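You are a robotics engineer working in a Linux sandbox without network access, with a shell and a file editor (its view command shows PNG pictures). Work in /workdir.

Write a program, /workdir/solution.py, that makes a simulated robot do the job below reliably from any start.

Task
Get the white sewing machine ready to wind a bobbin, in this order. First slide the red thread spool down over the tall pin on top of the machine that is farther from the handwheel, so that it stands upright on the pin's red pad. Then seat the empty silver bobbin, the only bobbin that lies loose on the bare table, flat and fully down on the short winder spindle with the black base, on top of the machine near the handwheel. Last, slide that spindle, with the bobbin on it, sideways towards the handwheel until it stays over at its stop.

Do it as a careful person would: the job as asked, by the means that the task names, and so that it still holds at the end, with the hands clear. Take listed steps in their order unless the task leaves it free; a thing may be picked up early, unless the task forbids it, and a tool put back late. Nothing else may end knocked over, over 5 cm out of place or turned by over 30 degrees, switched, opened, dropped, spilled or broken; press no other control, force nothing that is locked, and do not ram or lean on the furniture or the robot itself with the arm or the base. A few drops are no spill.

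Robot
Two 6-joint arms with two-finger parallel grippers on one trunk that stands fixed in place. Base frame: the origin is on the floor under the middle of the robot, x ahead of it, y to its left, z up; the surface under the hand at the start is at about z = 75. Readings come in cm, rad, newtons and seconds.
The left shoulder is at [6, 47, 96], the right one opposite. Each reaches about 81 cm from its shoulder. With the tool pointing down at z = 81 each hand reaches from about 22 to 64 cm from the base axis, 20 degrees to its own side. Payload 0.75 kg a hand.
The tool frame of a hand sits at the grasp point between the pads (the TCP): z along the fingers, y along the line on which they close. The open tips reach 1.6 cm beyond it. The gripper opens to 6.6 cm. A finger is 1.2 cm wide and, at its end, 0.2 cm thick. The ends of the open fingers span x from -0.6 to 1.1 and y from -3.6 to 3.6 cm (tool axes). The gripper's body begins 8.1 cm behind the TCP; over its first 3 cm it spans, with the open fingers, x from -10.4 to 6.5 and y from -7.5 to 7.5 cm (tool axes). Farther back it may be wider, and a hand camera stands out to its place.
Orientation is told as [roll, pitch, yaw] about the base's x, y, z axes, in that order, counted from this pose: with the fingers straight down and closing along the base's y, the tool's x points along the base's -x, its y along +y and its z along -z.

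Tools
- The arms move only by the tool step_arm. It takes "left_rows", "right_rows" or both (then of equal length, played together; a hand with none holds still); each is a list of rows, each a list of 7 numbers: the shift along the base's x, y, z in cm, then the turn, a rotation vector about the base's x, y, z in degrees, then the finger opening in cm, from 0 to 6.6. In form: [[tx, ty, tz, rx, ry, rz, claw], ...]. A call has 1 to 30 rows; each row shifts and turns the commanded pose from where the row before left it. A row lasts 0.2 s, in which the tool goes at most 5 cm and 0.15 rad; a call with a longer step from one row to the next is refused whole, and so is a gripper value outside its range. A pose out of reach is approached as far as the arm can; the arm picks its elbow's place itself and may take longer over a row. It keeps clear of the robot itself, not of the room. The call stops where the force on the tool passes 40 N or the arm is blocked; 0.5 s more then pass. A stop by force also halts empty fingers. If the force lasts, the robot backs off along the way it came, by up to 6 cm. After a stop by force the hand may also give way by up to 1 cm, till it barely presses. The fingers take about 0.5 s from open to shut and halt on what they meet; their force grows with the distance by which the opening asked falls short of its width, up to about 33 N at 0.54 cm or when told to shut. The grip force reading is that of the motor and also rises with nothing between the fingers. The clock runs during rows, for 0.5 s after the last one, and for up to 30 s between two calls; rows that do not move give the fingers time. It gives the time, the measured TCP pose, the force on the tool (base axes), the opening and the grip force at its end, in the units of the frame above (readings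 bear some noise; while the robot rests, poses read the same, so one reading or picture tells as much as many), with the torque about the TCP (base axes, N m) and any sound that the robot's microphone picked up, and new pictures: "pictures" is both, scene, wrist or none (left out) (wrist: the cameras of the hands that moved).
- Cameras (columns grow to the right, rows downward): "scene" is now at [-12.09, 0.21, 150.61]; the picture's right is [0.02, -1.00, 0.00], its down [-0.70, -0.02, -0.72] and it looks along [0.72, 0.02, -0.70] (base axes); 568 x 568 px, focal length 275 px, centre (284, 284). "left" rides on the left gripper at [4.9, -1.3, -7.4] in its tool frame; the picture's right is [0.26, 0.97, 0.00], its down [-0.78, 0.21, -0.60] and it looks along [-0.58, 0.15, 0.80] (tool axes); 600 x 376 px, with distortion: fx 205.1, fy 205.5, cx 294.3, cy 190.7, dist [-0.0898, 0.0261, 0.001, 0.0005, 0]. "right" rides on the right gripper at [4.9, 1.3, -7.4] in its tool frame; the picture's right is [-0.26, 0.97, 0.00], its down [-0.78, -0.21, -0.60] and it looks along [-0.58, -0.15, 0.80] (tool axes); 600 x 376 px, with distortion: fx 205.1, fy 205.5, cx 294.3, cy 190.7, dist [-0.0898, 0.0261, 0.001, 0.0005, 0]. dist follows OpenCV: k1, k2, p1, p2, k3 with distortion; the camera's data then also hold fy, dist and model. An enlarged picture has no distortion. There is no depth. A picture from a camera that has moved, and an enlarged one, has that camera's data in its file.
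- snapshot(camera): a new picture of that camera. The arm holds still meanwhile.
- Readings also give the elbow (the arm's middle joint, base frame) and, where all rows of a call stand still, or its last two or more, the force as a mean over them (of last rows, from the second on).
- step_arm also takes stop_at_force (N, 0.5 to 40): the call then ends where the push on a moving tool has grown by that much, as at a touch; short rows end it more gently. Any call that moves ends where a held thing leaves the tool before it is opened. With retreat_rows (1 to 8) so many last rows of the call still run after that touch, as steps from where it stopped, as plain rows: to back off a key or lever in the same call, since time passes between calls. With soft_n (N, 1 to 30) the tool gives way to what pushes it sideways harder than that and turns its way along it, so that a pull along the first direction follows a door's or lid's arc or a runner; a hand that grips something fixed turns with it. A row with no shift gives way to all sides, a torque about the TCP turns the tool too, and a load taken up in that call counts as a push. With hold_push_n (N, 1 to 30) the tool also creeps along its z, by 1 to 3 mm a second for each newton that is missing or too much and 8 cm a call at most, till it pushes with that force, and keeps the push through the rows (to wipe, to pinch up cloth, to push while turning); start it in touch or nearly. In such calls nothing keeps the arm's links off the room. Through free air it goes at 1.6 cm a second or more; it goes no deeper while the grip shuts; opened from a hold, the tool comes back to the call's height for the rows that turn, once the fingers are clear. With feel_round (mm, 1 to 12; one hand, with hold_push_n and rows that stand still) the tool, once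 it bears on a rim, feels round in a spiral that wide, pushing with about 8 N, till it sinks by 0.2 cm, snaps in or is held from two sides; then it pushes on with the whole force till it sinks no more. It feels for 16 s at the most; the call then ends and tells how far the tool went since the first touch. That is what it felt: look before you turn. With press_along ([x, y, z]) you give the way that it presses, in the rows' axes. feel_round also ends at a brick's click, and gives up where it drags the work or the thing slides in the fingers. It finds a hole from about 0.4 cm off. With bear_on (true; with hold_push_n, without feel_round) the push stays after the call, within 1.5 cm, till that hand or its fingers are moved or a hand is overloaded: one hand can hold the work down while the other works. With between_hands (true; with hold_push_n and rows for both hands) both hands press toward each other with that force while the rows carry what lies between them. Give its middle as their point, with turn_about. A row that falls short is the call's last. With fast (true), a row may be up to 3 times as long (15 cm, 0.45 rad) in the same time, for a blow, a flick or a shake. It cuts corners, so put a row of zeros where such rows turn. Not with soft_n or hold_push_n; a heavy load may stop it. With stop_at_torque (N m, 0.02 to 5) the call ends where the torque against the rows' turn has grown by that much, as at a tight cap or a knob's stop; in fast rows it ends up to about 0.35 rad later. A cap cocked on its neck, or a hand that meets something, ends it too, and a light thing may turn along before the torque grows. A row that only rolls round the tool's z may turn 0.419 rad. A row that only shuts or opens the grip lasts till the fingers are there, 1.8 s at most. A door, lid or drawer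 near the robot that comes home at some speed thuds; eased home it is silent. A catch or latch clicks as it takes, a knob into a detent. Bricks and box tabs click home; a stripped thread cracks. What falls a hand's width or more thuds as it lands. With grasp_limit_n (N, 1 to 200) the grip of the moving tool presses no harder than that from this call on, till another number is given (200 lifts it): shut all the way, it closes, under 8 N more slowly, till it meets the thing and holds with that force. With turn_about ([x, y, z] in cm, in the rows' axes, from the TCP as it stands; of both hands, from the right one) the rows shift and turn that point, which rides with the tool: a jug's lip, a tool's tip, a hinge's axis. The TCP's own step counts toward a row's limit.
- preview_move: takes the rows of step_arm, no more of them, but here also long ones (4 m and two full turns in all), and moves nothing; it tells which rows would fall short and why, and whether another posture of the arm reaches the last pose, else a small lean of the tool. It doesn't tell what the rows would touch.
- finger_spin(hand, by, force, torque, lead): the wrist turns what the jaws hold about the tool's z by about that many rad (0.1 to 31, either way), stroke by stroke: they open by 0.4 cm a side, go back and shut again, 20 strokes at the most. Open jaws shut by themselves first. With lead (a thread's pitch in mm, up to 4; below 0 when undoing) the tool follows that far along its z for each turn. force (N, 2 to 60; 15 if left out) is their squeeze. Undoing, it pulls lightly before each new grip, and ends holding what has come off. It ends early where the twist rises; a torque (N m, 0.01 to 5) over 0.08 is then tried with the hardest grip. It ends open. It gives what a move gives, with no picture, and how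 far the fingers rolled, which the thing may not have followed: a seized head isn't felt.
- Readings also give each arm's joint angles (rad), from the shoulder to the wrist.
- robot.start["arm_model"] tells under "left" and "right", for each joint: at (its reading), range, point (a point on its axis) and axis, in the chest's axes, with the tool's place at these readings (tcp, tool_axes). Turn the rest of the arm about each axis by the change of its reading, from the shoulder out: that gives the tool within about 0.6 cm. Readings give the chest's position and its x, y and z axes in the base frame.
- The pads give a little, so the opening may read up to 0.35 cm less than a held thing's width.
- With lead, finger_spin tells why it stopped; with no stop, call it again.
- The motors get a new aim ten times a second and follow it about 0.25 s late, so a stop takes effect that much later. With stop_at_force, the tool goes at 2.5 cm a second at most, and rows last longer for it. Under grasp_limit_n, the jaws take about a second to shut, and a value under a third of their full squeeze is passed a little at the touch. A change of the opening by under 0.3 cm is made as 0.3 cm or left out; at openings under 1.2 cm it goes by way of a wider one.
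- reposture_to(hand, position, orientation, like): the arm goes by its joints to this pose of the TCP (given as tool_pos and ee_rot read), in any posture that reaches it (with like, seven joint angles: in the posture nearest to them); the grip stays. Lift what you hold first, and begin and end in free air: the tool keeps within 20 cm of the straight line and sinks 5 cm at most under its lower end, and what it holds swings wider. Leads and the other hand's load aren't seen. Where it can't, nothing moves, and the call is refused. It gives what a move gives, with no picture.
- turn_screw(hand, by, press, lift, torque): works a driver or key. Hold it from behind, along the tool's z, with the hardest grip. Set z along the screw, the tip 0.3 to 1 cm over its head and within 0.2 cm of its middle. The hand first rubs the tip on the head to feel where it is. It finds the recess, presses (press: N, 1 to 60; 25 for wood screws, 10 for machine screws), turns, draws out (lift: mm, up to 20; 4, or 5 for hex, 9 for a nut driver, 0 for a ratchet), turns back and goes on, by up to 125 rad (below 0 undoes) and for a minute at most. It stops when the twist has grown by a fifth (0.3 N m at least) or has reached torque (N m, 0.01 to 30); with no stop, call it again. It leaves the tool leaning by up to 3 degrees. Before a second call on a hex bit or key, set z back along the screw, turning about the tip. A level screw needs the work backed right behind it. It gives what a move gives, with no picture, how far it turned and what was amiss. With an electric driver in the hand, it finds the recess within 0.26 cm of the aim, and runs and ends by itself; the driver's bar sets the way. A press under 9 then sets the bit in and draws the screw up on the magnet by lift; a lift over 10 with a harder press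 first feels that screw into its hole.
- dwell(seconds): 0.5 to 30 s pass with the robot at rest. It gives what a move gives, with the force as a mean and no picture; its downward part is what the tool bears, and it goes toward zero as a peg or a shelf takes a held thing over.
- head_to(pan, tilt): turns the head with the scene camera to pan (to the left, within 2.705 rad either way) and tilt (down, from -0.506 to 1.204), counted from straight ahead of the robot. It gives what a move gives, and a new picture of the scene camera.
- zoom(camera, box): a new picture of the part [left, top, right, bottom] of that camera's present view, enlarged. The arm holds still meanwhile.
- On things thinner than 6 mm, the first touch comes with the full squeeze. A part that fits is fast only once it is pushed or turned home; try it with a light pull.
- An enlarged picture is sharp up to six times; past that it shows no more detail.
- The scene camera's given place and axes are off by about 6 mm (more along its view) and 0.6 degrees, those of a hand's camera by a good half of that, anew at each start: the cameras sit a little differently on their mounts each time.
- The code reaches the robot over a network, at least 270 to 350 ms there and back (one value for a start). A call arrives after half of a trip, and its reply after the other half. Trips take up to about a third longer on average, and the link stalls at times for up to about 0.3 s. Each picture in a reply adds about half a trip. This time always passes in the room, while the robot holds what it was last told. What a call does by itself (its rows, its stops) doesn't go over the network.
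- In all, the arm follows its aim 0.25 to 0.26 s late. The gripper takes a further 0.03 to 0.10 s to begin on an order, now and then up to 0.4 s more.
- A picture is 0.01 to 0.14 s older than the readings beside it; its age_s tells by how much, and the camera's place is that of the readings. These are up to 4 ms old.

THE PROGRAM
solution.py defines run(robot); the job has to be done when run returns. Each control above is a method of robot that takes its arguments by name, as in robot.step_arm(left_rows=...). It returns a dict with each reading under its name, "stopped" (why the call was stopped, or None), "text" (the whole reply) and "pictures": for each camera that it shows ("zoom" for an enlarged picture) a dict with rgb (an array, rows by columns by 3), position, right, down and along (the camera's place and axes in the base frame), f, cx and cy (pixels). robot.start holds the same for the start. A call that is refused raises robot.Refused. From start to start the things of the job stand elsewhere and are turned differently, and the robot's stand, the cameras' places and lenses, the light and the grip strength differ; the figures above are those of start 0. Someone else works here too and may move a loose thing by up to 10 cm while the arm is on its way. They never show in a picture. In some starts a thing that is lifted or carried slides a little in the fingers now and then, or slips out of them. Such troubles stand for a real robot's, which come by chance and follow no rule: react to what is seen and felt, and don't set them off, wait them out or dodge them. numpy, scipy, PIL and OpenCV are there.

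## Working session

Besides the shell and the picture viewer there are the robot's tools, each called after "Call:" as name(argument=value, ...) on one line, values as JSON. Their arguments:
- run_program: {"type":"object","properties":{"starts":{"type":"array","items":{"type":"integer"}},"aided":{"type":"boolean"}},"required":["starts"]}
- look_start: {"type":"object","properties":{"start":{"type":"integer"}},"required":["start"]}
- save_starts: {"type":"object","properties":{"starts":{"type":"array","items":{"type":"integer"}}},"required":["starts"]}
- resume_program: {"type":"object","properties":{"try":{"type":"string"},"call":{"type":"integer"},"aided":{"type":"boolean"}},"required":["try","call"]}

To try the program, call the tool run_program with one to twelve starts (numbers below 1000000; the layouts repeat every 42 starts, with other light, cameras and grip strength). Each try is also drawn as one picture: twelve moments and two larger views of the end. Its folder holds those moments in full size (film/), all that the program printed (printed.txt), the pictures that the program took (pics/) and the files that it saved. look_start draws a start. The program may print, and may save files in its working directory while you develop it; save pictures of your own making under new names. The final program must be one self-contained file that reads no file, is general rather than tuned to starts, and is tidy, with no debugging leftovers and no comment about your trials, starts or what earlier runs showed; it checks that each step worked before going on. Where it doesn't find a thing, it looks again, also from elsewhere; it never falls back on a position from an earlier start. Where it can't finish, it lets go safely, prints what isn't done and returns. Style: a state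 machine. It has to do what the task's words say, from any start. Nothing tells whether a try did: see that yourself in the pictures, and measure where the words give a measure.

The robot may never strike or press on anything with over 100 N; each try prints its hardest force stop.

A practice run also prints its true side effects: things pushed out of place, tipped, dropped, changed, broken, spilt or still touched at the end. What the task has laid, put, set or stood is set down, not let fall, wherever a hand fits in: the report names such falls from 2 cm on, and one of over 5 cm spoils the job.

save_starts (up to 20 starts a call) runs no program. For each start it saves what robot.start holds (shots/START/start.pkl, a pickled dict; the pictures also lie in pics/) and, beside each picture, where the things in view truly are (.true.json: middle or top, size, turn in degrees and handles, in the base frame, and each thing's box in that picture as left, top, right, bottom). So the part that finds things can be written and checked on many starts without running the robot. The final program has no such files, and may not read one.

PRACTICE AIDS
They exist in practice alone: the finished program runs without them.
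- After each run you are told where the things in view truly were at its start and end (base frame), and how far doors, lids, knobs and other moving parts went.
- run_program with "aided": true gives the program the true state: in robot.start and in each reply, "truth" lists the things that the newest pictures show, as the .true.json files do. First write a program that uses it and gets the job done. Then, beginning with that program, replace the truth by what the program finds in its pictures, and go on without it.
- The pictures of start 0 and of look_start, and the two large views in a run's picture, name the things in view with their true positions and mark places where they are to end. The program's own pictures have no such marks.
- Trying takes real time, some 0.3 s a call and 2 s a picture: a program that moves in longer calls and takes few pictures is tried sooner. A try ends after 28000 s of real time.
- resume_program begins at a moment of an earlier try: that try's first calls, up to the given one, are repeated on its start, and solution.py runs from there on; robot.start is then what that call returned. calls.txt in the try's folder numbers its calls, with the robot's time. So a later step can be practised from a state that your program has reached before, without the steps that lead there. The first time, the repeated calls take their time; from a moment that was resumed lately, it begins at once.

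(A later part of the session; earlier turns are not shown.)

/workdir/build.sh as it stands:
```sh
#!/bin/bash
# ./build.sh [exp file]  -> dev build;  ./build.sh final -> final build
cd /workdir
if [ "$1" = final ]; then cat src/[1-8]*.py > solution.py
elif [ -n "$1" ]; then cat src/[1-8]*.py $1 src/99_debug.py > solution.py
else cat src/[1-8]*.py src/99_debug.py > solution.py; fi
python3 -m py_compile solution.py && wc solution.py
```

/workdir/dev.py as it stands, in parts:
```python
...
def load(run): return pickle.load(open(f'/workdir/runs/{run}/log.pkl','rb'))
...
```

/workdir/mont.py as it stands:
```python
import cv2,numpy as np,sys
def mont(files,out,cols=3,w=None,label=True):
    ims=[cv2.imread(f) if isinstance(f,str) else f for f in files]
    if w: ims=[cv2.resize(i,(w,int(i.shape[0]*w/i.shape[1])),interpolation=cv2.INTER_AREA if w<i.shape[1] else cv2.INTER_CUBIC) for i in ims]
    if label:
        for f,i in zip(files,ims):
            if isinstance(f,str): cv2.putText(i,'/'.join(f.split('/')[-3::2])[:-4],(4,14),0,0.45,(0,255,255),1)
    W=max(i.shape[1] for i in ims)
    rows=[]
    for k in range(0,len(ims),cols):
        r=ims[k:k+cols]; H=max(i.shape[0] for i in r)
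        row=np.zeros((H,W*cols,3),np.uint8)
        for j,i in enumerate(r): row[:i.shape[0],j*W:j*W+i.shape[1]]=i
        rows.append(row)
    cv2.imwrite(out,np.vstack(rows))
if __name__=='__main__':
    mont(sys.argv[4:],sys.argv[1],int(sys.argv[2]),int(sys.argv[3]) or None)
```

```bash
cd /workdir && cat src/55_search.py src/99_debug.py dev.py t13.py
```

```text
# ---------------------------------------------------------------- finding things in pictures

GOOD = 0.5
CELL = 10.0


def machine_guesses(picture):
    """Poses of the machine that would explain two red spots at the height of its top, the likeliest first."""
    view = View(picture, camera_pose(picture))
    grid = np.stack(np.meshgrid(np.arange(20, 90, 0.25), np.arange(-90, 90, 0.25), PAD_HEIGHT), -1)[:, :, 0]
    redness = tones(view.sample(view.project(grid)))[..., 0]
    spots = cv2.GaussianBlur(redness, (0, 0), 3) - cv2.GaussianBlur(redness, (0, 0), 7)
    peaks = (spots == cv2.dilate(spots, np.ones((11, 11)))) & (spots > 0.04)
    pairs = [(min(s, t), frame(a, rot((heading(a - b) - np.pi / 2) * Z)))
             for (s, a), (t, b) in itertools.permutations(zip(spots[peaks], grid[peaks]), 2)
             if abs(np.linalg.norm(a - b) + PINS[1]) < 0.8]
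    pairs.sort(key=lambda pair: -pair[0])
    return [pose for _, pose in pairs if pose[:2, 0] @ pose[:2, 3] > 0]


def machine_in(view, guess, doubt, turn, pivot=None):
    """The fit of the machine's top in a view, for a guess that is `doubt` cm and `turn` rad off at the most."""
    middle = carry(guess, TOP_MIDDLE)
    depth = doubt / np.linalg.norm(middle - view.eye)
    guesses = [turned(pose, yaw * Z, middle) for yaw in (-turn, 0, turn) for pose in
               view.variants(TOP, guess, np.linspace(-depth, depth, 7), (-turn, -turn / 2, 0, turn / 2, turn))]
    reach = view.span(doubt, middle) + turn * view.focal
    return view.matches(TOP, guesses, Slack(turn, doubt, pivot), reach, tries=6, pulls=(8, 32))[0]


def on_post_in(view, item, machine):
    """The item's offset from its seat if the view shows it on its post, else None."""
    slides = (0, WINDER_TRAVEL / 2, WINDER_TRAVEL) if item is EMPTY_BOBBIN else (0,)
    slack = Slack(2 * DEG, [0.04, 0.2, 0.3], axes=machine[:3, :3])
    fit = max((view.refine(item.shape, item.on_post(machine, (0, -slid, height)), slack, 5)
               for slid in slides for height in np.arange(0, 1.3, 0.3)), key=lambda fit: fit.quality)
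    return item.offset(machine, fit.pose) if is_item(view, item, fit, True) else None


def is_item(view, item, fit, on_post=False):
    """Whether a fit shows that very item: red thread on the spool, a hole in a loose bobbin."""
    if fit.quality < GOOD:
        return False
    if item is EMPTY_BOBBIN:
        return on_post or fit.support.get('hole', 1) > 0.3
    axis = carry(fit.pose, np.linspace(-1.5 * Z, 1.5 * Z, 9))
    skin = axis + item.radius * unit(np.cross(np.cross(fit.pose[:3, 2], view.eye - axis), fit.pose[:3, 2]))
    skin = skin[view.shows(skin)]
    red, green, blue = np.median(view.sample(view.project(skin)), axis=0) + 4 if len(skin) else (1, 1, 1)
    return red > 1.6 * max(green, blue) and green < 1.5 * blue


def stances(item, spot, fallen):
    """The ways in which the item may rest on a spot."""
    lying = [frame(spot + item.radius * Z, rot(level(a) * np.pi / 2)) for a in np.arange(12) * np.pi / 12]
    return [frame(spot + item.half * Z)] + (lying if fallen else [])


def resting_fits(view, shape, item, spots, fallen):
    """The best fit of a thing that rests near each of the spots, the best of all first."""
    slack = Slack(np.array([1.2, 1.2, 15]) * DEG, [1.5, 1.5, 0.6])
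    fits = [view.matches(shape, stances(item, spot, fallen), slack, view.span(0.7 * CELL, spot), Z)[0] for spot in spots]
    return sorted(fits, key=lambda fit: -fit.quality)


def patch(centre):
    """Spots that together cover a square round a place."""
    return centre + CELL * np.array([(i, j, 0) for i in (-1, 0, 1) for j in (-1, 0, 1)])


def at_rest(pose):
    """The small turn that makes a thing at this pose stand exactly upright, or lie exactly level."""
    axis = pose[:3, 2]
    return swing(axis, np.sign(axis[2]) * Z if abs(axis[2]) > 0.7 else unit(axis * [1, 1, 0]))


def clutter(view, spot):
    """How much the table's colour varies round a spot."""
    points = spot + np.array(list(itertools.product(*[np.linspace(-4, 4, 17)] * 2, [0])))
    return tones(view.sample(view.project(points[:, None]))).std(0).sum()


# ---- dev only
import pickle, traceback
np.set_printoptions(precision=2, suppress=True, linewidth=200)
_LOG, _FITS = [], []
class _Spy:
    def __init__(s, robot): s.robot, s.start, s.Refused, s.calls, s.last = robot, robot.start, robot.Refused, 0, robot.start
    def __getattr__(s, name):
        def call(**kw):
            try: r = getattr(s.robot, name)(**kw); s.calls += 1
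            except s.Refused as e:
                print('   ! refused', name, e); _LOG.append(('refused ' + name, kw, {})); raise
            if 'left_tool_pos' in r: s.last = r
            known = ('left_', 'right_', 'chest', 'head pan', 'time_s', 'text', 'pictures', 'stopped', 'truth', 'left joints allow', 'right joints allow', 'stops so far')
            extra = {k: v for k, v in r.items() if not k.startswith(known)}
            if extra and name not in ('preview_move', 'zoom', 'snapshot'): print('   !', s.calls, name, str(extra)[:200])
            _LOG.append((name, kw, {k: v for k, v in r.items() if k != 'pictures'}))
            return r
        return call
_init = View.__init__
def _view_init(s, picture, pose, blockers=()):
    _init(s, picture, pose, blockers); s.n = len(_FITS)
    _FITS.append(dict(call=len(_LOG), picture=picture, pose=pose, blockers=[(b.normals, b.offsets) for b in blockers], fits=[]))
View.__init__ = _view_init
_refine = View.refine
def _view_refine(s, shape, pose, prior, *a, **k):
    fit = _refine(s, shape, pose, prior, *a, **k)
    _FITS[s.n]['fits'].append(dict(guess=pose, pose=fit.pose, quality=fit.quality, support=fit.support, pixels=s.trace(shape, fit.pose)[1].astype(np.float32), prior=(prior.pivot, prior.stiffness)))
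    return fit
View.refine = _view_refine
def _truth(job, names=None):
    r = job.head.robot.snapshot(camera='scene'); th = r.get('truth') or job.head.robot.start.get('truth') or []
    pin = [t for t in job.head.robot.start.get('truth', []) if t['name'] == 'left spool pin']
    if not pin: return None
    M = frame(pin[0]['top'], rot(Z * (pin[0]['yaw'] + 90) * DEG))
    for t in th:
        if t['name'] == {'red spool': 'thread spool', 'bobbin': 'empty bobbin'}[job.item.name]:
            return (carry(inverse(M), t['centre']) - job.item.seat - job.item.half * Z).round(1), t['tilt']
_EVENTS = []
def _wrap(name):
    f = getattr(Job, name)
    def g(s, *a, **k):
        _EVENTS.append((len(_LOG), len(_FITS), name, s.item and s.item.name))
        return f(s, *a, **k)
    g.__name__ = name
    setattr(Job, name, g)
for _n in 'survey inspect find approach grasp carry thread lower release slide set_down recover'.split():
    if hasattr(Job, _n): _wrap(_n)
_FEET = []
_foot = Job.foot
def foot(s):
    f = _foot(s); a = s.arm
    u = level(heading(s.hand[:3, 2])); A = np.array([u, np.cross(Z, u), Z]); ax = (a.pose @ s.hold)[:3, 2]
    _FEET.append((len(_LOG), _EVENTS[-1][2], s.item.name, A @ f, (A @ ax)[:2] * np.sign(ax[2]) / DEG, A @ (a.reading - a.aim)[:3, 3], A @ a.force, a.slack() * 1e3, s.hold))
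    return f
Job.foot = foot
_run = run
def run(robot):
    try: _run(_Spy(robot))
    except SystemExit: pass
    except BaseException: print(traceback.format_exc()[-700:])
    finally: print(' '.join(f'{e[2][:4]}{e[0]}' for e in _EVENTS)[-420:]); pickle.dump(dict(log=_LOG, views=_FITS, events=_EVENTS, feet=_FEET), open('log.pkl', 'wb'))
"""dev helpers: load production parts, draw overlays"""
import glob,pickle,sys
from mont import mont
for _f in sorted(glob.glob('/workdir/src/[0-8]*.py')): exec(compile(open(_f).read(),_f,'exec'),globals())
np.set_printoptions(precision=3,suppress=True,linewidth=160)
def overlay(view,items,scale=1,crop=None,gain=1.5,text=''):
    im=np.clip(view.rgb[:,:,::-1]*gain,0,255).astype(np.uint8)
    o=np.zeros(2)
    if crop is not None:
        c=np.array(crop).astype(int); im=im[max(c[1],0):c[3],max(c[0],0):c[2]]; o=np.maximum(c[:2],0)
    im=cv2.resize(im,None,fx=scale,fy=scale,interpolation=cv2.INTER_CUBIC)
    for shape,pose,col in items:
        line,px,n=view.trace(shape,pose)
        for p in px: cv2.circle(im,tuple((((p-o+.5)*scale-.5)*16).astype(int).tolist()),16,col,-1,cv2.LINE_AA,4)
    if text: cv2.putText(im,text,(4,14),0,0.45,(0,255,255),1)
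    return im
def load(run): return pickle.load(open(f'/workdir/runs/{run}/log.pkl','rb'))
import json
class Fake:
    def __init__(s,start): s.start=start
def start_truth(n):
    th=json.load(open(f'/workdir/shots/{n}/pics/000_scene.true.json'))['things']
    pin=[t for t in th if t['name']=='left spool pin'][0]; M=frame(pin['top'],rot(Z*(pin['yaw']+90)*DEG))
    teal=carry(M,[-9.1,37.8,-27.2])
    sp=[np.array(t['centre']) for t in th if t['name']=='thread spool' and np.linalg.norm(t['centre']-teal)>1]
    bo=[np.array(t['centre']) for t in th if t['name']=='empty bobbin']
    return M,(sp or [None])[0],(bo or [None])[0],teal
def sheet(run,sel=None,cols=4,w=450,out='/workdir/view/a.png',least=0.0,every=False):
    V=load(run)['views']; ims=[]
    for i,v in enumerate(V):
        if sel is not None and i not in sel: continue
        im=np.clip(v['picture']['rgb'][:,:,::-1]*1.5,0,255).astype(np.uint8).copy()
        F=[f for f in v['fits'] if f['quality']>=least]
        if F and not every: F=[max(F,key=lambda f:f['quality'])]
        for f in F:
            for p in f['pixels']: cv2.circle(im,tuple((p*16).astype(int).tolist()),20,(0,255,0),-1,cv2.LINE_AA,4)
        cv2.putText(im,f"{i} c{v['call']} "+' '.join(f"{f['quality']:.2f}" for f in F[:5]),(4,20),0,0.7,(0,255,255),2)
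        ims.append(im)
    mont(ims,out,cols,w)
def scatter(panels,out='/workdir/view/a.png',cols=3,w=460,h=360):
    """panels: list of (title, [(x,y),...])"""
    C=[(200,0,0),(0,150,0),(0,0,220),(0,140,220),(160,0,160),(120,120,0),(0,0,0)]; ims=[]
    for title,ser in panels:
        im=np.full((h,w,3),255,np.uint8); xs=np.concatenate([s[0] for s in ser]); ys=np.concatenate([s[1] for s in ser])
        x0,x1,y0,y1=xs.min(),xs.max()+1e-9,ys.min(),ys.max()+1e-9
        P=lambda x,y:(int(30+(x-x0)/(x1-x0)*(w-50)),int(h-25-(y-y0)/(y1-y0)*(h-55)))
        cv2.line(im,P(x0,0),P(x1,0),(200,200,200)); cv2.line(im,P(0,y0),P(0,y1),(200,200,200))
        for k,(x,y) in enumerate(ser):
            for a,b in zip(x,y): cv2.circle(im,P(a,b),2,C[k%7],-1)
        cv2.putText(im,f'{title} x {x0:.2f}..{x1:.2f} y {y0:.2f}..{y1:.2f}',(5,16),0,0.5,(0,0,0),1); ims.append(im)
    mont(ims,out,cols,w)
import pickle,sys,numpy as np
np.set_printoptions(precision=2,suppress=True,linewidth=200)
o=pickle.load(open(f'runs/{sys.argv[1]}/log.pkl','rb'))['feet']
a,b=(int(sys.argv[2]),int(sys.argv[3])) if len(sys.argv)>2 else (0,1e9)
f=lambda v,p:' '.join(f'{x:{p}}' for x in v)
h=None
for c,st,it,ft,tilt,lag,F,sl,hold in o:
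    if a<=c<=b: print(c,st[:3],it[:3],f(ft,'5.2f'),'|',f(tilt,'4.1f'),'| lag',f(lag,'4.1f'),'| F',f(F,'3.0f'),'| sl',f(sl,'3.0f'),'|',0 if h is None else np.degrees(np.arccos(min(1,abs(hold[:3,2]@h[:3,2])))).round(1))
    h=hold
```

```bash
cd /workdir && ./build.sh
```

```text
 1532  9146 74431 solution.py
```

Call:
run_program(starts=[0,1,3,4,5,6,8,9], aided=true)

```text
start 0: the program ran to its end; ended at 264 s after 151 calls; force stops 0; side effects: none; picture: runs/026_start0/film.png
truly, at the start (base frame, cm): thread spool middle [31.1, 18.2, 77.4], turned 136.0 degrees; left spool pin top [45.1, -1.8, 104.6], turned -90.0 degrees; empty bobbin middle [27.2, -23.7, 75.6], turned 99.0 degrees; winder bobbin seat top [43.3, -10.4, 104.9], turned -90.0 degrees; tension dial middle [40.3, 16.4, 99.0], turned to 60.0 degrees (shut 0.0, open 160.0); handwheel middle [43.3, -17.1, 99.0], turned to -0.0 degrees (shut 0.0, open 360.0); thread spool middle [36.0, 36.0, 77.4], turned -90.0 degrees; tailors chalk middle [28.3, -55.0, 75.3], turned -90.0 degrees; length dial middle [37.9, -9.3, 99.3], turned to 110.0 degrees (shut 0.0, open 220.0); stubby screwdriver middle [28.0, 60.0, 76.6], turned -90.0 degrees; button middle [44.0, -45.5, 75.2], turned -30.0 degrees; lint brush middle [20.0, 60.1, 75.3], turned -90.0 degrees; button middle [46.5, -51.5, 75.2], turned -60.0 degrees
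truly, at the end (base frame, cm): thread spool middle [45.0, -1.8, 107.0], turned 73.0 degrees; left spool pin top [45.1, -1.8, 104.6], turned -90.0 degrees; empty bobbin middle [43.3, -11.2, 105.5], turned 56.0 degrees; winder bobbin seat top [43.3, -11.2, 104.9], turned -90.0 degrees; bobbin winder middle [43.3, -11.2, 104.6], slid to 0.8 (shut 0.0, open 0.8); tension dial middle [40.3, 16.4, 99.0], turned to 60.0 degrees (shut 0.0, open 160.0); handwheel middle [43.3, -17.1, 99.0], turned to -0.7 degrees (shut 0.0, open 360.0); stubby screwdriver middle [28.0, 60.0, 76.6], turned -90.0 degrees; tailors chalk middle [28.3, -55.0, 75.3], turned -90.0 degrees
truly, parts that move: tension dial turns from 0 (shut) to 160 (open) degrees: 60 at the start, 60 to 60 on the way, 60 at the end; handwheel turns from 0 (shut) to 360 (open) degrees: -0 at the start, -0.7 to -0 on the way, -0.7 at the end; length dial turns from 0 (shut) to 220 (open) degrees: 110 at the start, 110 to 110 on the way, 110 at the end; bobbin winder slides from 0 (shut) to 8 (open) mm: 0 at the start, 0 to 8 on the way, 8 at the end; needle bar slides from -17 (shut) to 17 (open) mm: 6.3 at the start, 6.3 to 6.3 on the way, 6.3 at the end; presser bar slides from -2 (shut) to 11 (open) mm: 6.4 at the start, 6.4 to 6.4 on the way, 6.4 at the end; feed dogs slides from -4 (shut) to 4 (open) mm: -0 at the start, -0 to -0 on the way, -0 at the end; carrying handle turns from 0 (shut) to 90 (open) degrees: -0 at the start, -0 to -0 on the way, -0 at the end
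   ! 145 step_arm {'heard': 'click'}
The machine is ready to wind a bobbin.
surv0 insp5 find6 appr8 gras9 carr23 thre28 lowe50 rele59 insp63 find65 appr67 gras68 carr82 thre87 lowe112 rele118 insp122 appr124 gras125 slid138 rele145 insp149

start 1: the program ran to its end; ended at 273 s after 152 calls; force stops 0; side effects: none; picture: runs/026_start1/film.png
truly, at the start (base frame, cm): thread spool middle [34.6, 30.3, 77.4], turned 69.0 degrees; left spool pin top [45.1, -1.8, 104.6], turned -90.0 degrees; empty bobbin middle [25.7, -22.4, 75.6], turned -79.0 degrees; winder bobbin seat top [43.3, -10.4, 104.9], turned -90.0 degrees; tension dial middle [40.3, 16.4, 99.0], turned to 60.0 degrees (shut 0.0, open 160.0); handwheel middle [43.3, -17.1, 99.0], turned to -0.0 degrees (shut 0.0, open 360.0); take-up lever middle [39.6, 13.9, 98.6], slid to -0.0 (shut -5.0, open 3.0); thread spool middle [36.0, 36.0, 77.4], turned -90.0 degrees; tailors chalk middle [28.3, -55.0, 75.3], turned -90.0 degrees; stubby screwdriver middle [28.0, 60.0, 76.6], turned -90.0 degrees; length dial middle [37.9, -9.3, 99.3], turned to 110.0 degrees (shut 0.0, open 220.0); button middle [44.0, -45.5, 75.2], turned -30.0 degrees; lint brush middle [20.0, 60.1, 75.3], turned -90.0 degrees; button middle [46.5, -51.5, 75.2], turned -60.0 degrees
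truly, at the end (base frame, cm): thread spool middle [45.1, -1.7, 107.0], turned -3.0 degrees; left spool pin top [45.1, -1.8, 104.6], turned -90.0 degrees; empty bobbin middle [43.3, -11.2, 105.5], turned -130.0 degrees; winder bobbin seat top [43.3, -11.2, 104.9], turned -90.0 degrees; bobbin winder middle [43.3, -11.2, 104.6], slid to 0.8 (shut 0.0, open 0.8); tension dial middle [40.3, 16.4, 99.0], turned to 60.0 degrees (shut 0.0, open 160.0); handwheel middle [43.3, -17.0, 99.0], turned to -0.6 degrees (shut 0.0, open 360.0); take-up lever middle [39.6, 13.9, 98.6], slid to -0.01 (shut -5.0, open 3.0); stubby screwdriver middle [28.0, 60.0, 76.6], turned -90.0 degrees; tailors chalk middle [28.3, -55.0, 75.3], turned -90.0 degrees
truly, parts that move: tension dial turns from 0 (shut) to 160 (open) degrees: 60 at the start, 60 to 60 on the way, 60 at the end; handwheel turns from 0 (shut) to 360 (open) degrees: -0 at the start, -0.6 to -0 on the way, -0.6 at the end; take-up lever slides from -50 (shut) to 30 (open) mm: -0 at the start, -0.1 to -0 on the way, -0.1 at the end; length dial turns from 0 (shut) to 220 (open) degrees: 110 at the start, 110 to 110 on the way, 110 at the end; bobbin winder slides from 0 (shut) to 8 (open) mm: 0 at the start, 0 to 8 on the way, 8 at the end; needle bar slides from -17 (shut) to 17 (open) mm: 6.3 at the start, 6.3 to 6.3 on the way, 6.3 at the end; presser bar slides from -2 (shut) to 11 (open) mm: 6.4 at the start, 6.4 to 6.4 on the way, 6.4 at the end; feed dogs slides from -4 (shut) to 4 (open) mm: -0 at the start, -0 to -0 on the way, -0 at the end
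   ! 146 step_arm {'heard': 'click'}
The machine is ready to wind a bobbin.
surv0 insp5 find6 appr8 gras10 carr28 thre33 lowe51 rele62 insp66 find68 appr70 gras71 carr83 thre88 lowe113 rele118 insp122 appr124 gras125 slid139 rele146 insp150

start 3: the program ran to its end; ended at 340 s after 177 calls; force stops 0; side effects: none; picture: runs/026_start3/film.png
truly, at the start (base frame, cm): thread spool middle [36.2, 31.3, 77.4], turned -125.0 degrees; left spool pin top [45.1, -1.8, 104.6], turned -90.0 degrees; empty bobbin middle [38.6, -26.0, 75.6], turned -45.0 degrees; winder bobbin seat top [43.3, -10.4, 104.9], turned -90.0 degrees; tension dial middle [40.3, 16.4, 99.0], turned to 60.0 degrees (shut 0.0, open 160.0); handwheel middle [43.3, -17.1, 99.0], turned to -0.0 degrees (shut 0.0, open 360.0); thread spool middle [36.0, 36.0, 77.4], turned -90.0 degrees; tailors chalk middle [28.3, -55.0, 75.3], turned -90.0 degrees; stubby screwdriver middle [28.0, 60.0, 76.6], turned -90.0 degrees; length dial middle [37.9, -9.3, 99.3], turned to 110.0 degrees (shut 0.0, open 220.0); button middle [44.0, -45.5, 75.2], turned -30.0 degrees; lint brush middle [20.0, 60.1, 75.3], turned -90.0 degrees; button middle [46.5, -51.5, 75.2], turned -60.0 degrees
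truly, at the end (base frame, cm): thread spool middle [45.0, -1.8, 107.0], turned -111.0 degrees; left spool pin top [45.1, -1.8, 104.6], turned -90.0 degrees; empty bobbin middle [43.3, -11.2, 105.5], turned -109.0 degrees; winder bobbin seat top [43.3, -11.2, 104.9], turned -90.0 degrees; bobbin winder middle [43.3, -11.2, 104.6], slid to 0.8 (shut 0.0, open 0.8); handwheel middle [43.3, -17.1, 99.0], turned to -0.6 degrees (shut 0.0, open 360.0); tension dial middle [40.3, 16.4, 99.0], turned to 60.0 degrees (shut 0.0, open 160.0); stubby screwdriver middle [28.0, 60.0, 76.6], turned -90.0 degrees; tailors chalk middle [28.3, -55.0, 75.3], turned -90.0 degrees
truly, parts that move: tension dial turns from 0 (shut) to 160 (open) degrees: 60 at the start, 60 to 60 on the way, 60 at the end; handwheel turns from 0 (shut) to 360 (open) degrees: -0 at the start, -0.6 to -0 on the way, -0.6 at the end; length dial turns from 0 (shut) to 220 (open) degrees: 110 at the start, 110 to 110 on the way, 110 at the end; bobbin winder slides from 0 (shut) to 8 (open) mm: 0 at the start, 0 to 8 on the way, 8 at the end; take-up lever slides from -50 (shut) to 30 (open) mm: -0 at the start, -0 to -0 on the way, -0 at the end; presser bar slides from -2 (shut) to 11 (open) mm: 6.4 at the start, 6.4 to 6.4 on the way, 6.4 at the end; needle bar slides from -17 (shut) to 17 (open) mm: 6.3 at the start, 6.3 to 6.3 on the way, 6.3 at the end; feed dogs slides from -4 (shut) to 4 (open) mm: -0 at the start, -0 to -0 on the way, -0 at the end
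grasp: the red spool isn't where it was
   ! 171 step_arm {'heard': 'click'}
The machine is ready to wind a bobbin.
surv0 insp5 find6 appr8 gras10 reco11 insp11 find14 appr36 gras38 carr54 thre59 lowe75 rele83 insp87 find89 appr91 gras92 carr107 thre112 lowe138 rele143 insp147 appr149 gras150 slid165 rele171 insp175

start 4: the program ran to its end; ended at 676 s after 300 calls; force stops 0; side effects: none; picture: runs/026_start4/film.png
truly, at the start (base frame, cm): thread spool middle [26.1, 17.0, 77.4], turned 125.0 degrees; left spool pin top [50.1, -6.8, 104.6], turned -90.0 degrees; empty bobbin middle [35.2, -31.7, 75.6], turned 134.0 degrees; winder bobbin seat top [48.3, -15.4, 104.9], turned -90.0 degrees; handwheel middle [48.3, -22.1, 99.0], turned to -0.0 degrees (shut 0.0, open 360.0); length dial middle [42.9, -14.3, 99.3], turned to 110.0 degrees (shut 0.0, open 220.0); stubby screwdriver middle [33.0, 55.0, 76.6], turned -90.0 degrees; lint brush middle [25.0, 55.1, 75.3], turned -90.0 degrees; tension dial middle [45.3, 11.4, 99.0], turned to 60.0 degrees (shut 0.0, open 160.0); tailors chalk middle [33.3, -60.0, 75.3], turned -90.0 degrees; thread spool middle [41.0, 31.0, 77.4], turned -90.0 degrees; pattern dial middle [41.7, -14.3, 90.0], turned to 0.0 degrees (shut 0.0, open 280.0); take-up lever middle [44.6, 8.9, 98.6], slid to -0.0 (shut -5.0, open 3.0); button middle [49.0, -50.5, 75.2], turned -30.0 degrees
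truly, at the end (base frame, cm): thread spool middle [29.1, 20.3, 77.4], turned 120.0 degrees; left spool pin top [50.1, -6.8, 104.6], turned -90.0 degrees; empty bobbin middle [35.2, -31.7, 75.6], turned 134.0 degrees; winder bobbin seat top [48.3, -15.4, 104.9], turned -90.0 degrees; bobbin winder middle [48.3, -15.4, 104.6], slid to 0.0 (shut 0.0, open 0.8); handwheel middle [48.3, -22.1, 99.0], turned to -0.0 degrees (shut 0.0, open 360.0); winder spindle middle [48.3, -15.4, 105.3], turned to -0.0 degrees (shut 0.0, open 360.0); stubby screwdriver middle [33.0, 55.0, 76.6], turned -90.0 degrees; length dial middle [42.9, -14.3, 99.3], turned to 110.0 degrees (shut 0.0, open 220.0)
truly, parts that move: handwheel turns from 0 (shut) to 360 (open) degrees: -0 at the start, -0 to -0 on the way, -0 at the end; length dial turns from 0 (shut) to 220 (open) degrees: 110 at the start, 110 to 110 on the way, 110 at the end; tension dial turns from 0 (shut) to 160 (open) degrees: 60 at the start, 60 to 60 on the way, 60 at the end; pattern dial turns from 0 (shut) to 280 (open) degrees: 0 at the start, 0 to 0 on the way, 0 at the end; take-up lever slides from -50 (shut) to 30 (open) mm: -0 at the start, -0 to -0 on the way, -0 at the end; bobbin winder slides from 0 (shut) to 8 (open) mm: 0 at the start, 0 to 0 on the way, 0 at the end; winder spindle turns from 0 (shut) to 360 (open) degrees: -0 at the start, -0 to -0 on the way, -0 at the end; carrying handle turns from 0 (shut) to 90 (open) degrees: -0 at the start, -0 to -0 on the way, -0 at the end
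machine's top can't be made out
carry: the machine's top can't be made out
carry: the machine's top can't be made out
carry: the machine's top can't be made out
   ! 124 step_arm {'right hand out of reach, approached as far as the arm can': "row 13 (row 13: the arm can't take that pose from this posture; short by 0.8 cm and 0.035 rad)"}
set_down: the right arm was held up: right hand out of reach, approached as far as the arm can
   ! 139 step_arm {'right hand out of reach, approached as far as the arm can': 'row 26 (row 26: joint 4 at its end (1 is at the shoulder); short by 1.7 cm and 0.07 rad)'}
inspect: the right arm was held up: right hand out of reach, approached as far as the arm can
   ! 140 step_arm {'right hand out of reach, approached as far as the arm can': 'row 2 (row 2: joint 4 at its end (1 is at the shoulder); short by 2.2 cm and 0.07 rad)'}
inspect: the right arm was held up: right hand out of reach, approached as far as the arm can
   ! 141 step_arm {'right hand out of reach, approached as far as the arm can': 'row 2 (row 2: joint 4 at its end (1 is at the shoulder); short by 1.6 cm and 0.07 rad)'}
inspect: the right arm was held up: right hand out of reach, approached as far as the arm can
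   ! 147 step_arm {'right hand out of reach, approached as far as the arm can': "row 27 (row 27: the arm can't take that pose from this posture; short by 0.6 cm and 0.017 rad)"}
approach: the right arm was held up: right hand out of reach, approached as far as the arm can
thread: the red spool has shifted in the hand
thread: the machine's top can't be made out
thread: the machine's top can't be made out
thread: the machine's top can't be made out
thread: the machine's top can't be made out
thread: the machine's top can't be made out
thread: the red spool has shifted in the hand
thread: the machine's top can't be made out
thread: the machine's top can't be made out
thread: the machine's top can't be made out
thread: the machine's top can't be made out
Not done: the red spool on its pin; the bobbin on the winder; the winder over at its stop
o140 insp140 reco141 insp141 find144 appr146 reco147 insp147 find150 appr152 gras154 carr167 thre171 reco173 carr174 thre178 reco180 carr181 thre185 reco187 carr188 thre192 reco194 carr195 thre199 reco201 carr202 thre206 reco208 set_209 rele221 insp225 find228 appr230 gras232 carr247 thre251 reco253 carr254 thre258 reco260 carr261 thre265 reco267 carr268 thre272 reco274 carr275 thre279 reco281 set_282 rele293 insp297

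start 5: the program ran to its end; ended at 295 s after 169 calls; force stops 0; side effects: none; picture: runs/026_start5/film.png
truly, at the start (base frame, cm): thread spool middle [30.3, 35.2, 77.4], turned 2.0 degrees; left spool pin top [50.1, 3.2, 104.6], turned -90.0 degrees; empty bobbin middle [33.0, -18.5, 75.6], turned 102.0 degrees; winder bobbin seat top [48.3, -5.4, 104.9], turned -90.0 degrees; tension dial middle [45.3, 21.4, 99.0], turned to 60.0 degrees (shut 0.0, open 160.0); thread spool middle [41.0, 41.0, 77.4], turned -90.0 degrees; tailors chalk middle [33.3, -50.0, 75.3], turned -90.0 degrees; handwheel middle [48.3, -12.1, 99.0], turned to -0.0 degrees (shut 0.0, open 360.0); carrying handle middle [44.6, 7.5, 105.0], turned to -0.0 degrees (shut 0.0, open 90.0); stubby screwdriver middle [33.0, 65.0, 76.6], turned -90.0 degrees; lint brush middle [25.0, 65.1, 75.3], turned -90.0 degrees
truly, at the end (base frame, cm): thread spool middle [50.1, 3.2, 107.0], turned -106.0 degrees; left spool pin top [50.1, 3.2, 104.6], turned -90.0 degrees; empty bobbin middle [48.3, -6.2, 105.5], turned 43.0 degrees; winder bobbin seat top [48.3, -6.2, 104.9], turned -90.0 degrees; bobbin winder middle [48.3, -6.2, 104.6], slid to 0.8 (shut 0.0, open 0.8); tension dial middle [45.3, 21.4, 99.0], turned to 60.0 degrees (shut 0.0, open 160.0)
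truly, parts that move: tension dial turns from 0 (shut) to 160 (open) degrees: 60 at the start, 60 to 60 on the way, 60 at the end; handwheel turns from 0 (shut) to 360 (open) degrees: -0 at the start, -0.6 to -0 on the way, -0.6 at the end; carrying handle turns from 0 (shut) to 90 (open) degrees: -0 at the start, -0 to -0 on the way, -0 at the end; bobbin winder slides from 0 (shut) to 8 (open) mm: 0 at the start, 0 to 8 on the way, 8 at the end; take-up lever slides from -50 (shut) to 30 (open) mm: -0 at the start, -0 to -0 on the way, -0 at the end; pattern dial turns from 0 (shut) to 280 (open) degrees: 0 at the start, 0 to 0 on the way, 0 at the end; reverse lever slides from 0 (shut) to 11 (open) mm: -0 at the start, -0 to -0 on the way, -0 at the end; length dial turns from 0 (shut) to 220 (open) degrees: 110 at the start, 110 to 110 on the way, 110 at the end
thread: the machine's top can't be made out
thread: the machine's top can't be made out
   ! 163 step_arm {'heard': 'click'}
The machine is ready to wind a bobbin.
surv0 insp7 find8 appr11 gras13 carr27 thre32 reco34 carr35 thre39 reco41 carr42 thre46 lowe59 rele69 insp73 find75 appr77 gras78 carr95 thre100 lowe129 rele134 insp138 appr140 gras141 slid157 rele163 insp167

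start 6: the program ran to its end; ended at 271 s after 153 calls; force stops 0; side effects: none; picture: runs/026_start6/film.png
truly, at the start (base frame, cm): thread spool middle [31.8, 20.0, 77.4], turned 13.0 degrees; left spool pin top [45.1, -1.8, 104.6], turned -90.0 degrees; empty bobbin middle [36.5, -28.1, 75.6], turned 94.0 degrees; winder bobbin seat top [43.3, -10.4, 104.9], turned -90.0 degrees; tension dial middle [40.3, 16.4, 99.0], turned to 60.0 degrees (shut 0.0, open 160.0); handwheel middle [43.3, -17.1, 99.0], turned to -0.0 degrees (shut 0.0, open 360.0); take-up lever middle [39.6, 13.9, 98.6], slid to -0.0 (shut -5.0, open 3.0); thread spool middle [36.0, 36.0, 77.4], turned -90.0 degrees; tailors chalk middle [28.3, -55.0, 75.3], turned -90.0 degrees; stubby screwdriver middle [28.0, 60.0, 76.6], turned -90.0 degrees; length dial middle [37.9, -9.3, 99.3], turned to 110.0 degrees (shut 0.0, open 220.0); button middle [44.0, -45.5, 75.2], turned -30.0 degrees; lint brush middle [20.0, 60.1, 75.3], turned -90.0 degrees; button middle [46.5, -51.5, 75.2], turned -60.0 degrees
truly, at the end (base frame, cm): thread spool middle [45.0, -1.8, 107.0], turned -34.0 degrees; left spool pin top [45.1, -1.8, 104.6], turned -90.0 degrees; empty bobbin middle [43.3, -11.2, 105.5], turned 42.0 degrees; winder bobbin seat top [43.3, -11.2, 104.9], turned -90.0 degrees; bobbin winder middle [43.3, -11.2, 104.6], slid to 0.8 (shut 0.0, open 0.8); tension dial middle [40.3, 16.4, 99.0], turned to 60.0 degrees (shut 0.0, open 160.0); handwheel middle [43.3, -17.1, 99.0], turned to -0.6 degrees (shut 0.0, open 360.0); take-up lever middle [39.6, 13.9, 98.6], slid to -0.01 (shut -5.0, open 3.0); stubby screwdriver middle [28.0, 60.0, 76.6], turned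 -90.0 degrees
truly, parts that move: tension dial turns from 0 (shut) to 160 (open) degrees: 60 at the start, 60 to 60 on the way, 60 at the end; handwheel turns from 0 (shut) to 360 (open) degrees: -0 at the start, -0.6 to -0 on the way, -0.6 at the end; take-up lever slides from -50 (shut) to 30 (open) mm: -0 at the start, -0.1 to -0 on the way, -0.1 at the end; length dial turns from 0 (shut) to 220 (open) degrees: 110 at the start, 110 to 110 on the way, 110 at the end; bobbin winder slides from 0 (shut) to 8 (open) mm: 0 at the start, 0 to 8 on the way, 8 at the end; carrying handle turns from 0 (shut) to 90 (open) degrees: -0 at the start, -0 to -0 on the way, -0 at the end; needle bar slides from -17 (shut) to 17 (open) mm: 6.3 at the start, 6.3 to 6.3 on the way, 6.3 at the end; presser bar slides from -2 (shut) to 11 (open) mm: 6.4 at the start, 6.4 to 6.4 on the way, 6.4 at the end
   ! 147 step_arm {'heard': 'click'}
The machine is ready to wind a bobbin.
surv0 insp5 find6 appr8 gras10 carr23 thre28 lowe48 rele59 insp63 find65 appr67 gras68 carr86 thre90 lowe119 rele124 insp128 appr130 gras131 slid142 rele147 insp151

start 8: the program ran to its end; ended at 647 s after 314 calls; force stops 2, the hardest at 40 N; side effects: none; picture: runs/026_start8/film.png
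truly, at the start (base frame, cm): thread spool middle [30.1, 34.0, 77.4], turned -124.0 degrees; left spool pin top [50.1, -1.8, 104.6], turned -90.0 degrees; empty bobbin middle [31.1, -20.9, 75.6], turned 147.0 degrees; winder bobbin seat top [48.3, -10.4, 104.9], turned -90.0 degrees; tension dial middle [45.3, 16.4, 99.0], turned to 60.0 degrees (shut 0.0, open 160.0); handwheel middle [48.3, -17.1, 99.0], turned to -0.0 degrees (shut 0.0, open 360.0); thread spool middle [41.0, 36.0, 77.4], turned -90.0 degrees; tailors chalk middle [33.3, -55.0, 75.3], turned -90.0 degrees; stubby screwdriver middle [33.0, 60.0, 76.6], turned -90.0 degrees; lint brush middle [25.0, 60.1, 75.3], turned -90.0 degrees; length dial middle [42.9, -9.3, 99.3], turned to 110.0 degrees (shut 0.0, open 220.0); button middle [49.0, -45.5, 75.2], turned -30.0 degrees
truly, at the end (base frame, cm): thread spool middle [31.4, 3.0, 77.4], turned -115.0 degrees; left spool pin top [50.1, -1.8, 104.6], turned -90.0 degrees; empty bobbin middle [31.1, -20.9, 75.6], turned 147.0 degrees; winder bobbin seat top [48.3, -10.4, 104.9], turned -90.0 degrees; bobbin winder middle [48.3, -10.4, 104.6], slid to 0.0 (shut 0.0, open 0.8); tension dial middle [45.3, 16.4, 99.0], turned to 60.0 degrees (shut 0.0, open 160.0); handwheel middle [48.3, -17.1, 99.0], turned to -0.0 degrees (shut 0.0, open 360.0)
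truly, parts that move: tension dial turns from 0 (shut) to 160 (open) degrees: 60 at the start, 60 to 60 on the way, 60 at the end; handwheel turns from 0 (shut) to 360 (open) degrees: -0 at the start, -0 to -0 on the way, -0 at the end; length dial turns from 0 (shut) to 220 (open) degrees: 110 at the start, 110 to 110 on the way, 110 at the end; bobbin winder slides from 0 (shut) to 8 (open) mm: 0 at the start, 0 to 0 on the way, 0 at the end; presser bar slides from -2 (shut) to 11 (open) mm: 6.4 at the start, 6.4 to 6.4 on the way, 6.4 at the end; carrying handle turns from 0 (shut) to 90 (open) degrees: -0 at the start, -0 to -0 on the way, -0 at the end; needle bar slides from -17 (shut) to 17 (open) mm: 6.3 at the start, 6.3 to 6.3 on the way, 6.3 at the end; foot release button slides from 0 (shut) to 2 (open) mm: -0 at the start, -0 to -0 on the way, -0 at the end
thread: the machine's top can't be made out
thread: the machine's top can't be made out
thread: the machine's top can't be made out
thread: the machine's top can't be made out
thread: the machine's top can't be made out
thread: the machine's top can't be made out
set_down: the left arm was held up: stopped in row 4 (left hand): the force on the tool passed its limit at 40 N (the readings are from after the stop); the commanded pose is now the measured one
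set_down: the left arm was held up: stopped in row 5 (left hand): the force on the tool passed its limit at 40 N (the readings are from after the stop); the commanded pose is now the measured one
set_down: the red spool can't be set down there
thread: the machine's top can't be made out
thread: the machine's top can't be made out
thread: the machine's top can't be made out
thread: the machine's top can't be made out
thread: the machine's top can't be made out
thread: the machine's top can't be made out
   ! 172 step_arm {'left hand out of reach, approached as far as the arm can': "row 8 (row 8: the arm can't take that pose from this posture; short by 1.9 cm and 0.105 rad)"}
set_down: the left arm was held up: left hand out of reach, approached as far as the arm can
   ! 185 step_arm {'left hand out of reach, approached as far as the arm can': "row 8 (row 8: the arm can't take that pose from this posture; short by 0.5 cm and 0.017 rad)"}
inspect: the left arm was held up: left hand out of reach, approached as far as the arm can
thread: the machine's top can't be made out
thread: the machine's top can't be made out
thread: the machine's top can't be made out
thread: the machine's top can't be made out
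thread: the machine's top can't be made out
thread: the machine's top can't be made out
thread: the machine's top can't be made out
Not done: the red spool on its pin; the bobbin on the winder; the winder over at its stop
o141 carr142 thre146 reco148 carr149 thre153 reco155 carr156 thre160 reco162 carr163 thre167 reco169 set_170 reco172 set_172 rele180 insp184 reco185 insp185 find188 appr190 gras192 carr210 thre215 reco217 carr218 thre222 reco224 carr225 thre229 reco231 carr232 thre236 reco238 carr239 thre243 reco245 carr246 thre250 reco252 set_253 rele263 insp267 find270 appr272 gras274 carr289 thre294 reco296 set_297 rele307 insp311

start 9: the program ran to its end; ended at 257 s after 142 calls; force stops 0; side effects: none; picture: runs/026_start9/film.png
truly, at the start (base frame, cm): thread spool middle [52.1, 35.7, 77.4], turned -37.0 degrees; left spool pin top [55.1, 8.2, 104.6], turned -90.0 degrees; empty bobbin middle [43.6, -12.5, 75.6], turned 81.0 degrees; winder bobbin seat top [53.3, -0.4, 104.9], turned -90.0 degrees; tension dial middle [50.3, 26.4, 99.0], turned to 60.0 degrees (shut 0.0, open 160.0); carrying handle middle [49.6, 12.5, 105.0], turned to -0.0 degrees (shut 0.0, open 90.0); tailors chalk middle [38.3, -45.0, 75.3], turned -90.0 degrees; thread spool middle [46.0, 46.0, 77.4], turned -90.0 degrees
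truly, at the end (base frame, cm): thread spool middle [55.1, 8.2, 107.0], turned 28.0 degrees; left spool pin top [55.1, 8.2, 104.6], turned -90.0 degrees; empty bobbin middle [53.3, -1.2, 105.5], turned 120.0 degrees; winder bobbin seat top [53.3, -1.2, 104.9], turned -90.0 degrees; bobbin winder middle [53.3, -1.2, 104.6], slid to 0.8 (shut 0.0, open 0.8); tension dial middle [50.3, 26.4, 99.0], turned to 60.0 degrees (shut 0.0, open 160.0)
truly, parts that move: tension dial turns from 0 (shut) to 160 (open) degrees: 60 at the start, 60 to 60 on the way, 60 at the end; carrying handle turns from 0 (shut) to 90 (open) degrees: -0 at the start, -0 to -0 on the way, -0 at the end; bobbin winder slides from 0 (shut) to 8 (open) mm: 0 at the start, 0 to 8 on the way, 8 at the end; take-up lever slides from -50 (shut) to 30 (open) mm: -0 at the start, -0.1 to -0 on the way, -0.1 at the end; needle threader lever slides from 0 (shut) to 22 (open) mm: -0 at the start, -0 to -0 on the way, -0 at the end; needle bar carrier slides from -3 (shut) to 3 (open) mm: 0 at the start, 0 to 0 on the way, 0 at the end; needle bar slides from -17 (shut) to 17 (open) mm: 6.3 at the start, 6.3 to 6.3 on the way, 6.3 at the end; presser bar slides from -2 (shut) to 11 (open) mm: 6.4 at the start, 6.4 to 6.4 on the way, 6.4 at the end
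   ! 136 step_arm {'heard': 'click'}
The machine is ready to wind a bobbin.
surv0 insp6 find7 appr9 gras10 carr22 thre27 lowe42 rele51 insp55 find57 appr59 gras60 carr75 thre80 lowe106 rele111 insp115 appr117 gras118 slid133 rele136 insp140
```

```bash
cd /workdir && cat > t16.py <<'EOF'
import sys
from dev import *
run=sys.argv[1]; a,b=int(sys.argv[2]),int(sys.argv[3])
L=load(run)
sel=[i for i,v in enumerate(L['views']) if a<=v['call']<=b]
print(sel)
for i in sel:
    v=L['views'][i]; print(i,v['call'],[round(f['quality'],2) for f in v['fits']][:14])
cols=int(sys.argv[4]) if len(sys.argv)>4 else 3
V=L['views']; ims=[]
for i in sel:
    v=V[i]; im=np.clip(v['picture']['rgb'][:,:,::-1]*1.5,0,255).astype(np.uint8).copy()
    F=v['fits']
    if F:
        groups={}
        for f in F: groups.setdefault(tuple(sorted(set(f['support'])&{'pad','face','finger'})),[]).append(f)
        for g,col in zip(groups.values(),[(0,255,0),(0,255,255),(255,255,0),(255,0,255)]):
            f=max(g,key=lambda f:f['quality'])
            for p in f['pixels']: cv2.circle(im,tuple((p*16).astype(int).tolist()),20,col,-1,cv2.LINE_AA,4)
            print('   ',i,round(f['quality'],2),len(f['pixels']),{k:round(float(x),2) for k,x in f['support'].items()})
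    cv2.putText(im,f"{i} c{v['call']}",(4,20),0,0.7,(0,255,255),2); ims.append(im)
mont(ims,'/workdir/view/a.png',cols,1500//cols)
EOF
python3 t16.py 026_start8 26 41 | sed 's/np.str_//g'; python3 - <<'EOF'
import pickle
L=pickle.load(open('/workdir/runs/026_start8/log.pkl','rb'))
print([(e[0],e[2]) for e in L['events'][:16]])
EOF
```

```text
[13, 14, 15, 16, 17, 18, 19, 20, 21]
13 26 [np.float64(0.7), np.float64(0.7), np.float64(0.7), np.float64(0.7), np.float64(0.7), np.float64(0.51)]
14 29 [np.float64(0.72), np.float64(0.73), np.float64(0.71), np.float64(0.48), np.float64(0.73), np.float64(0.73)]
15 30 [np.float64(0.87), np.float64(0.87), np.float64(0.87), np.float64(0.87), np.float64(0.87), np.float64(0.87), np.float64(0.87), np.float64(0.87), np.float64(0.87), np.float64(0.87), np.float64(0.87), np.float64(0.87)]
16 32 [np.float64(0.72), np.float64(0.3), np.float64(0.41), np.float64(0.4), np.float64(0.29), np.float64(0.27), np.float64(0.29)]
17 34 [np.float64(0.73), np.float64(0.71), np.float64(0.72), np.float64(0.71), np.float64(0.47), np.float64(0.52)]
18 36 [np.float64(0.69), np.float64(0.69), np.float64(0.69), np.float64(0.69), np.float64(0.52), np.float64(0.69)]
19 37 [np.float64(0.88), np.float64(0.88), np.float64(0.88), np.float64(0.88), np.float64(0.88), np.float64(0.88), np.float64(0.88), np.float64(0.88), np.float64(0.88), np.float64(0.88), np.float64(0.88), np.float64(0.88)]
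20 39 [np.float64(0.71), np.float64(0.34), np.float64(0.34), np.float64(0.33), np.float64(0.34), np.float64(0.33), np.float64(0.34)]
21 41 [np.float64(0.72), np.float64(0.72), np.float64(0.72), np.float64(0.73), np.float64(0.72), np.float64(0.71)]
    13 0.7 144 {('thread'): 0.8, ('rim'): 0.56, ('face'): 0.7, ('neck'): 0.76}
    14 0.73 146 {('thread'): 0.78, ('rim'): 0.81, ('face'): 0.79, ('neck'): 0.48}
    15 0.87 222 {('stop'): 0.82, ('pin'): 0.76, ('point'): 0.75, ('pad'): 0.99, ('base'): 0.98, ('tip'): 0.58, ('spindle'): 0.71}
    16 0.72 146 {('thread'): 0.76, ('rim'): 0.81, ('face'): 0.75, ('neck'): 0.48}
    16 0.41 39 {('pin'): 0.78, ('tip'): 0.9}
    17 0.73 146 {('thread'): 0.79, ('rim'): 0.82, ('face'): 0.76, ('neck'): 0.48}
    18 0.69 146 {('thread'): 0.77, ('rim'): 0.8, ('face'): 0.73, ('neck'): 0.4}
    19 0.88 211 {('stop'): 0.84, ('pin'): 0.82, ('point'): 0.73, ('pad'): 0.98, ('base'): 0.95, ('tip'): 0.42, ('spindle'): 0.8}
    20 0.71 146 {('thread'): 0.79, ('rim'): 0.81, ('face'): 0.73, ('neck'): 0.46}
    20 0.34 33 {('pin'): 0.79, ('tip'): 0.87}
    21 0.73 143 {('thread'): 0.82, ('rim'): 0.71, ('face'): 0.75, ('neck'): 0.61}
[(0, 'survey'), (5, 'inspect'), (6, 'find'), (8, 'approach'), (10, 'grasp'), (25, 'carry'), (30, 'thread'), (32, 'recover'), (33, 'carry'), (37, 'thread'), (39, 'recover'), (40, 'carry'), (44, 'thread'), (46, 'recover'), (47, 'carry'), (51, 'thread')]
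```

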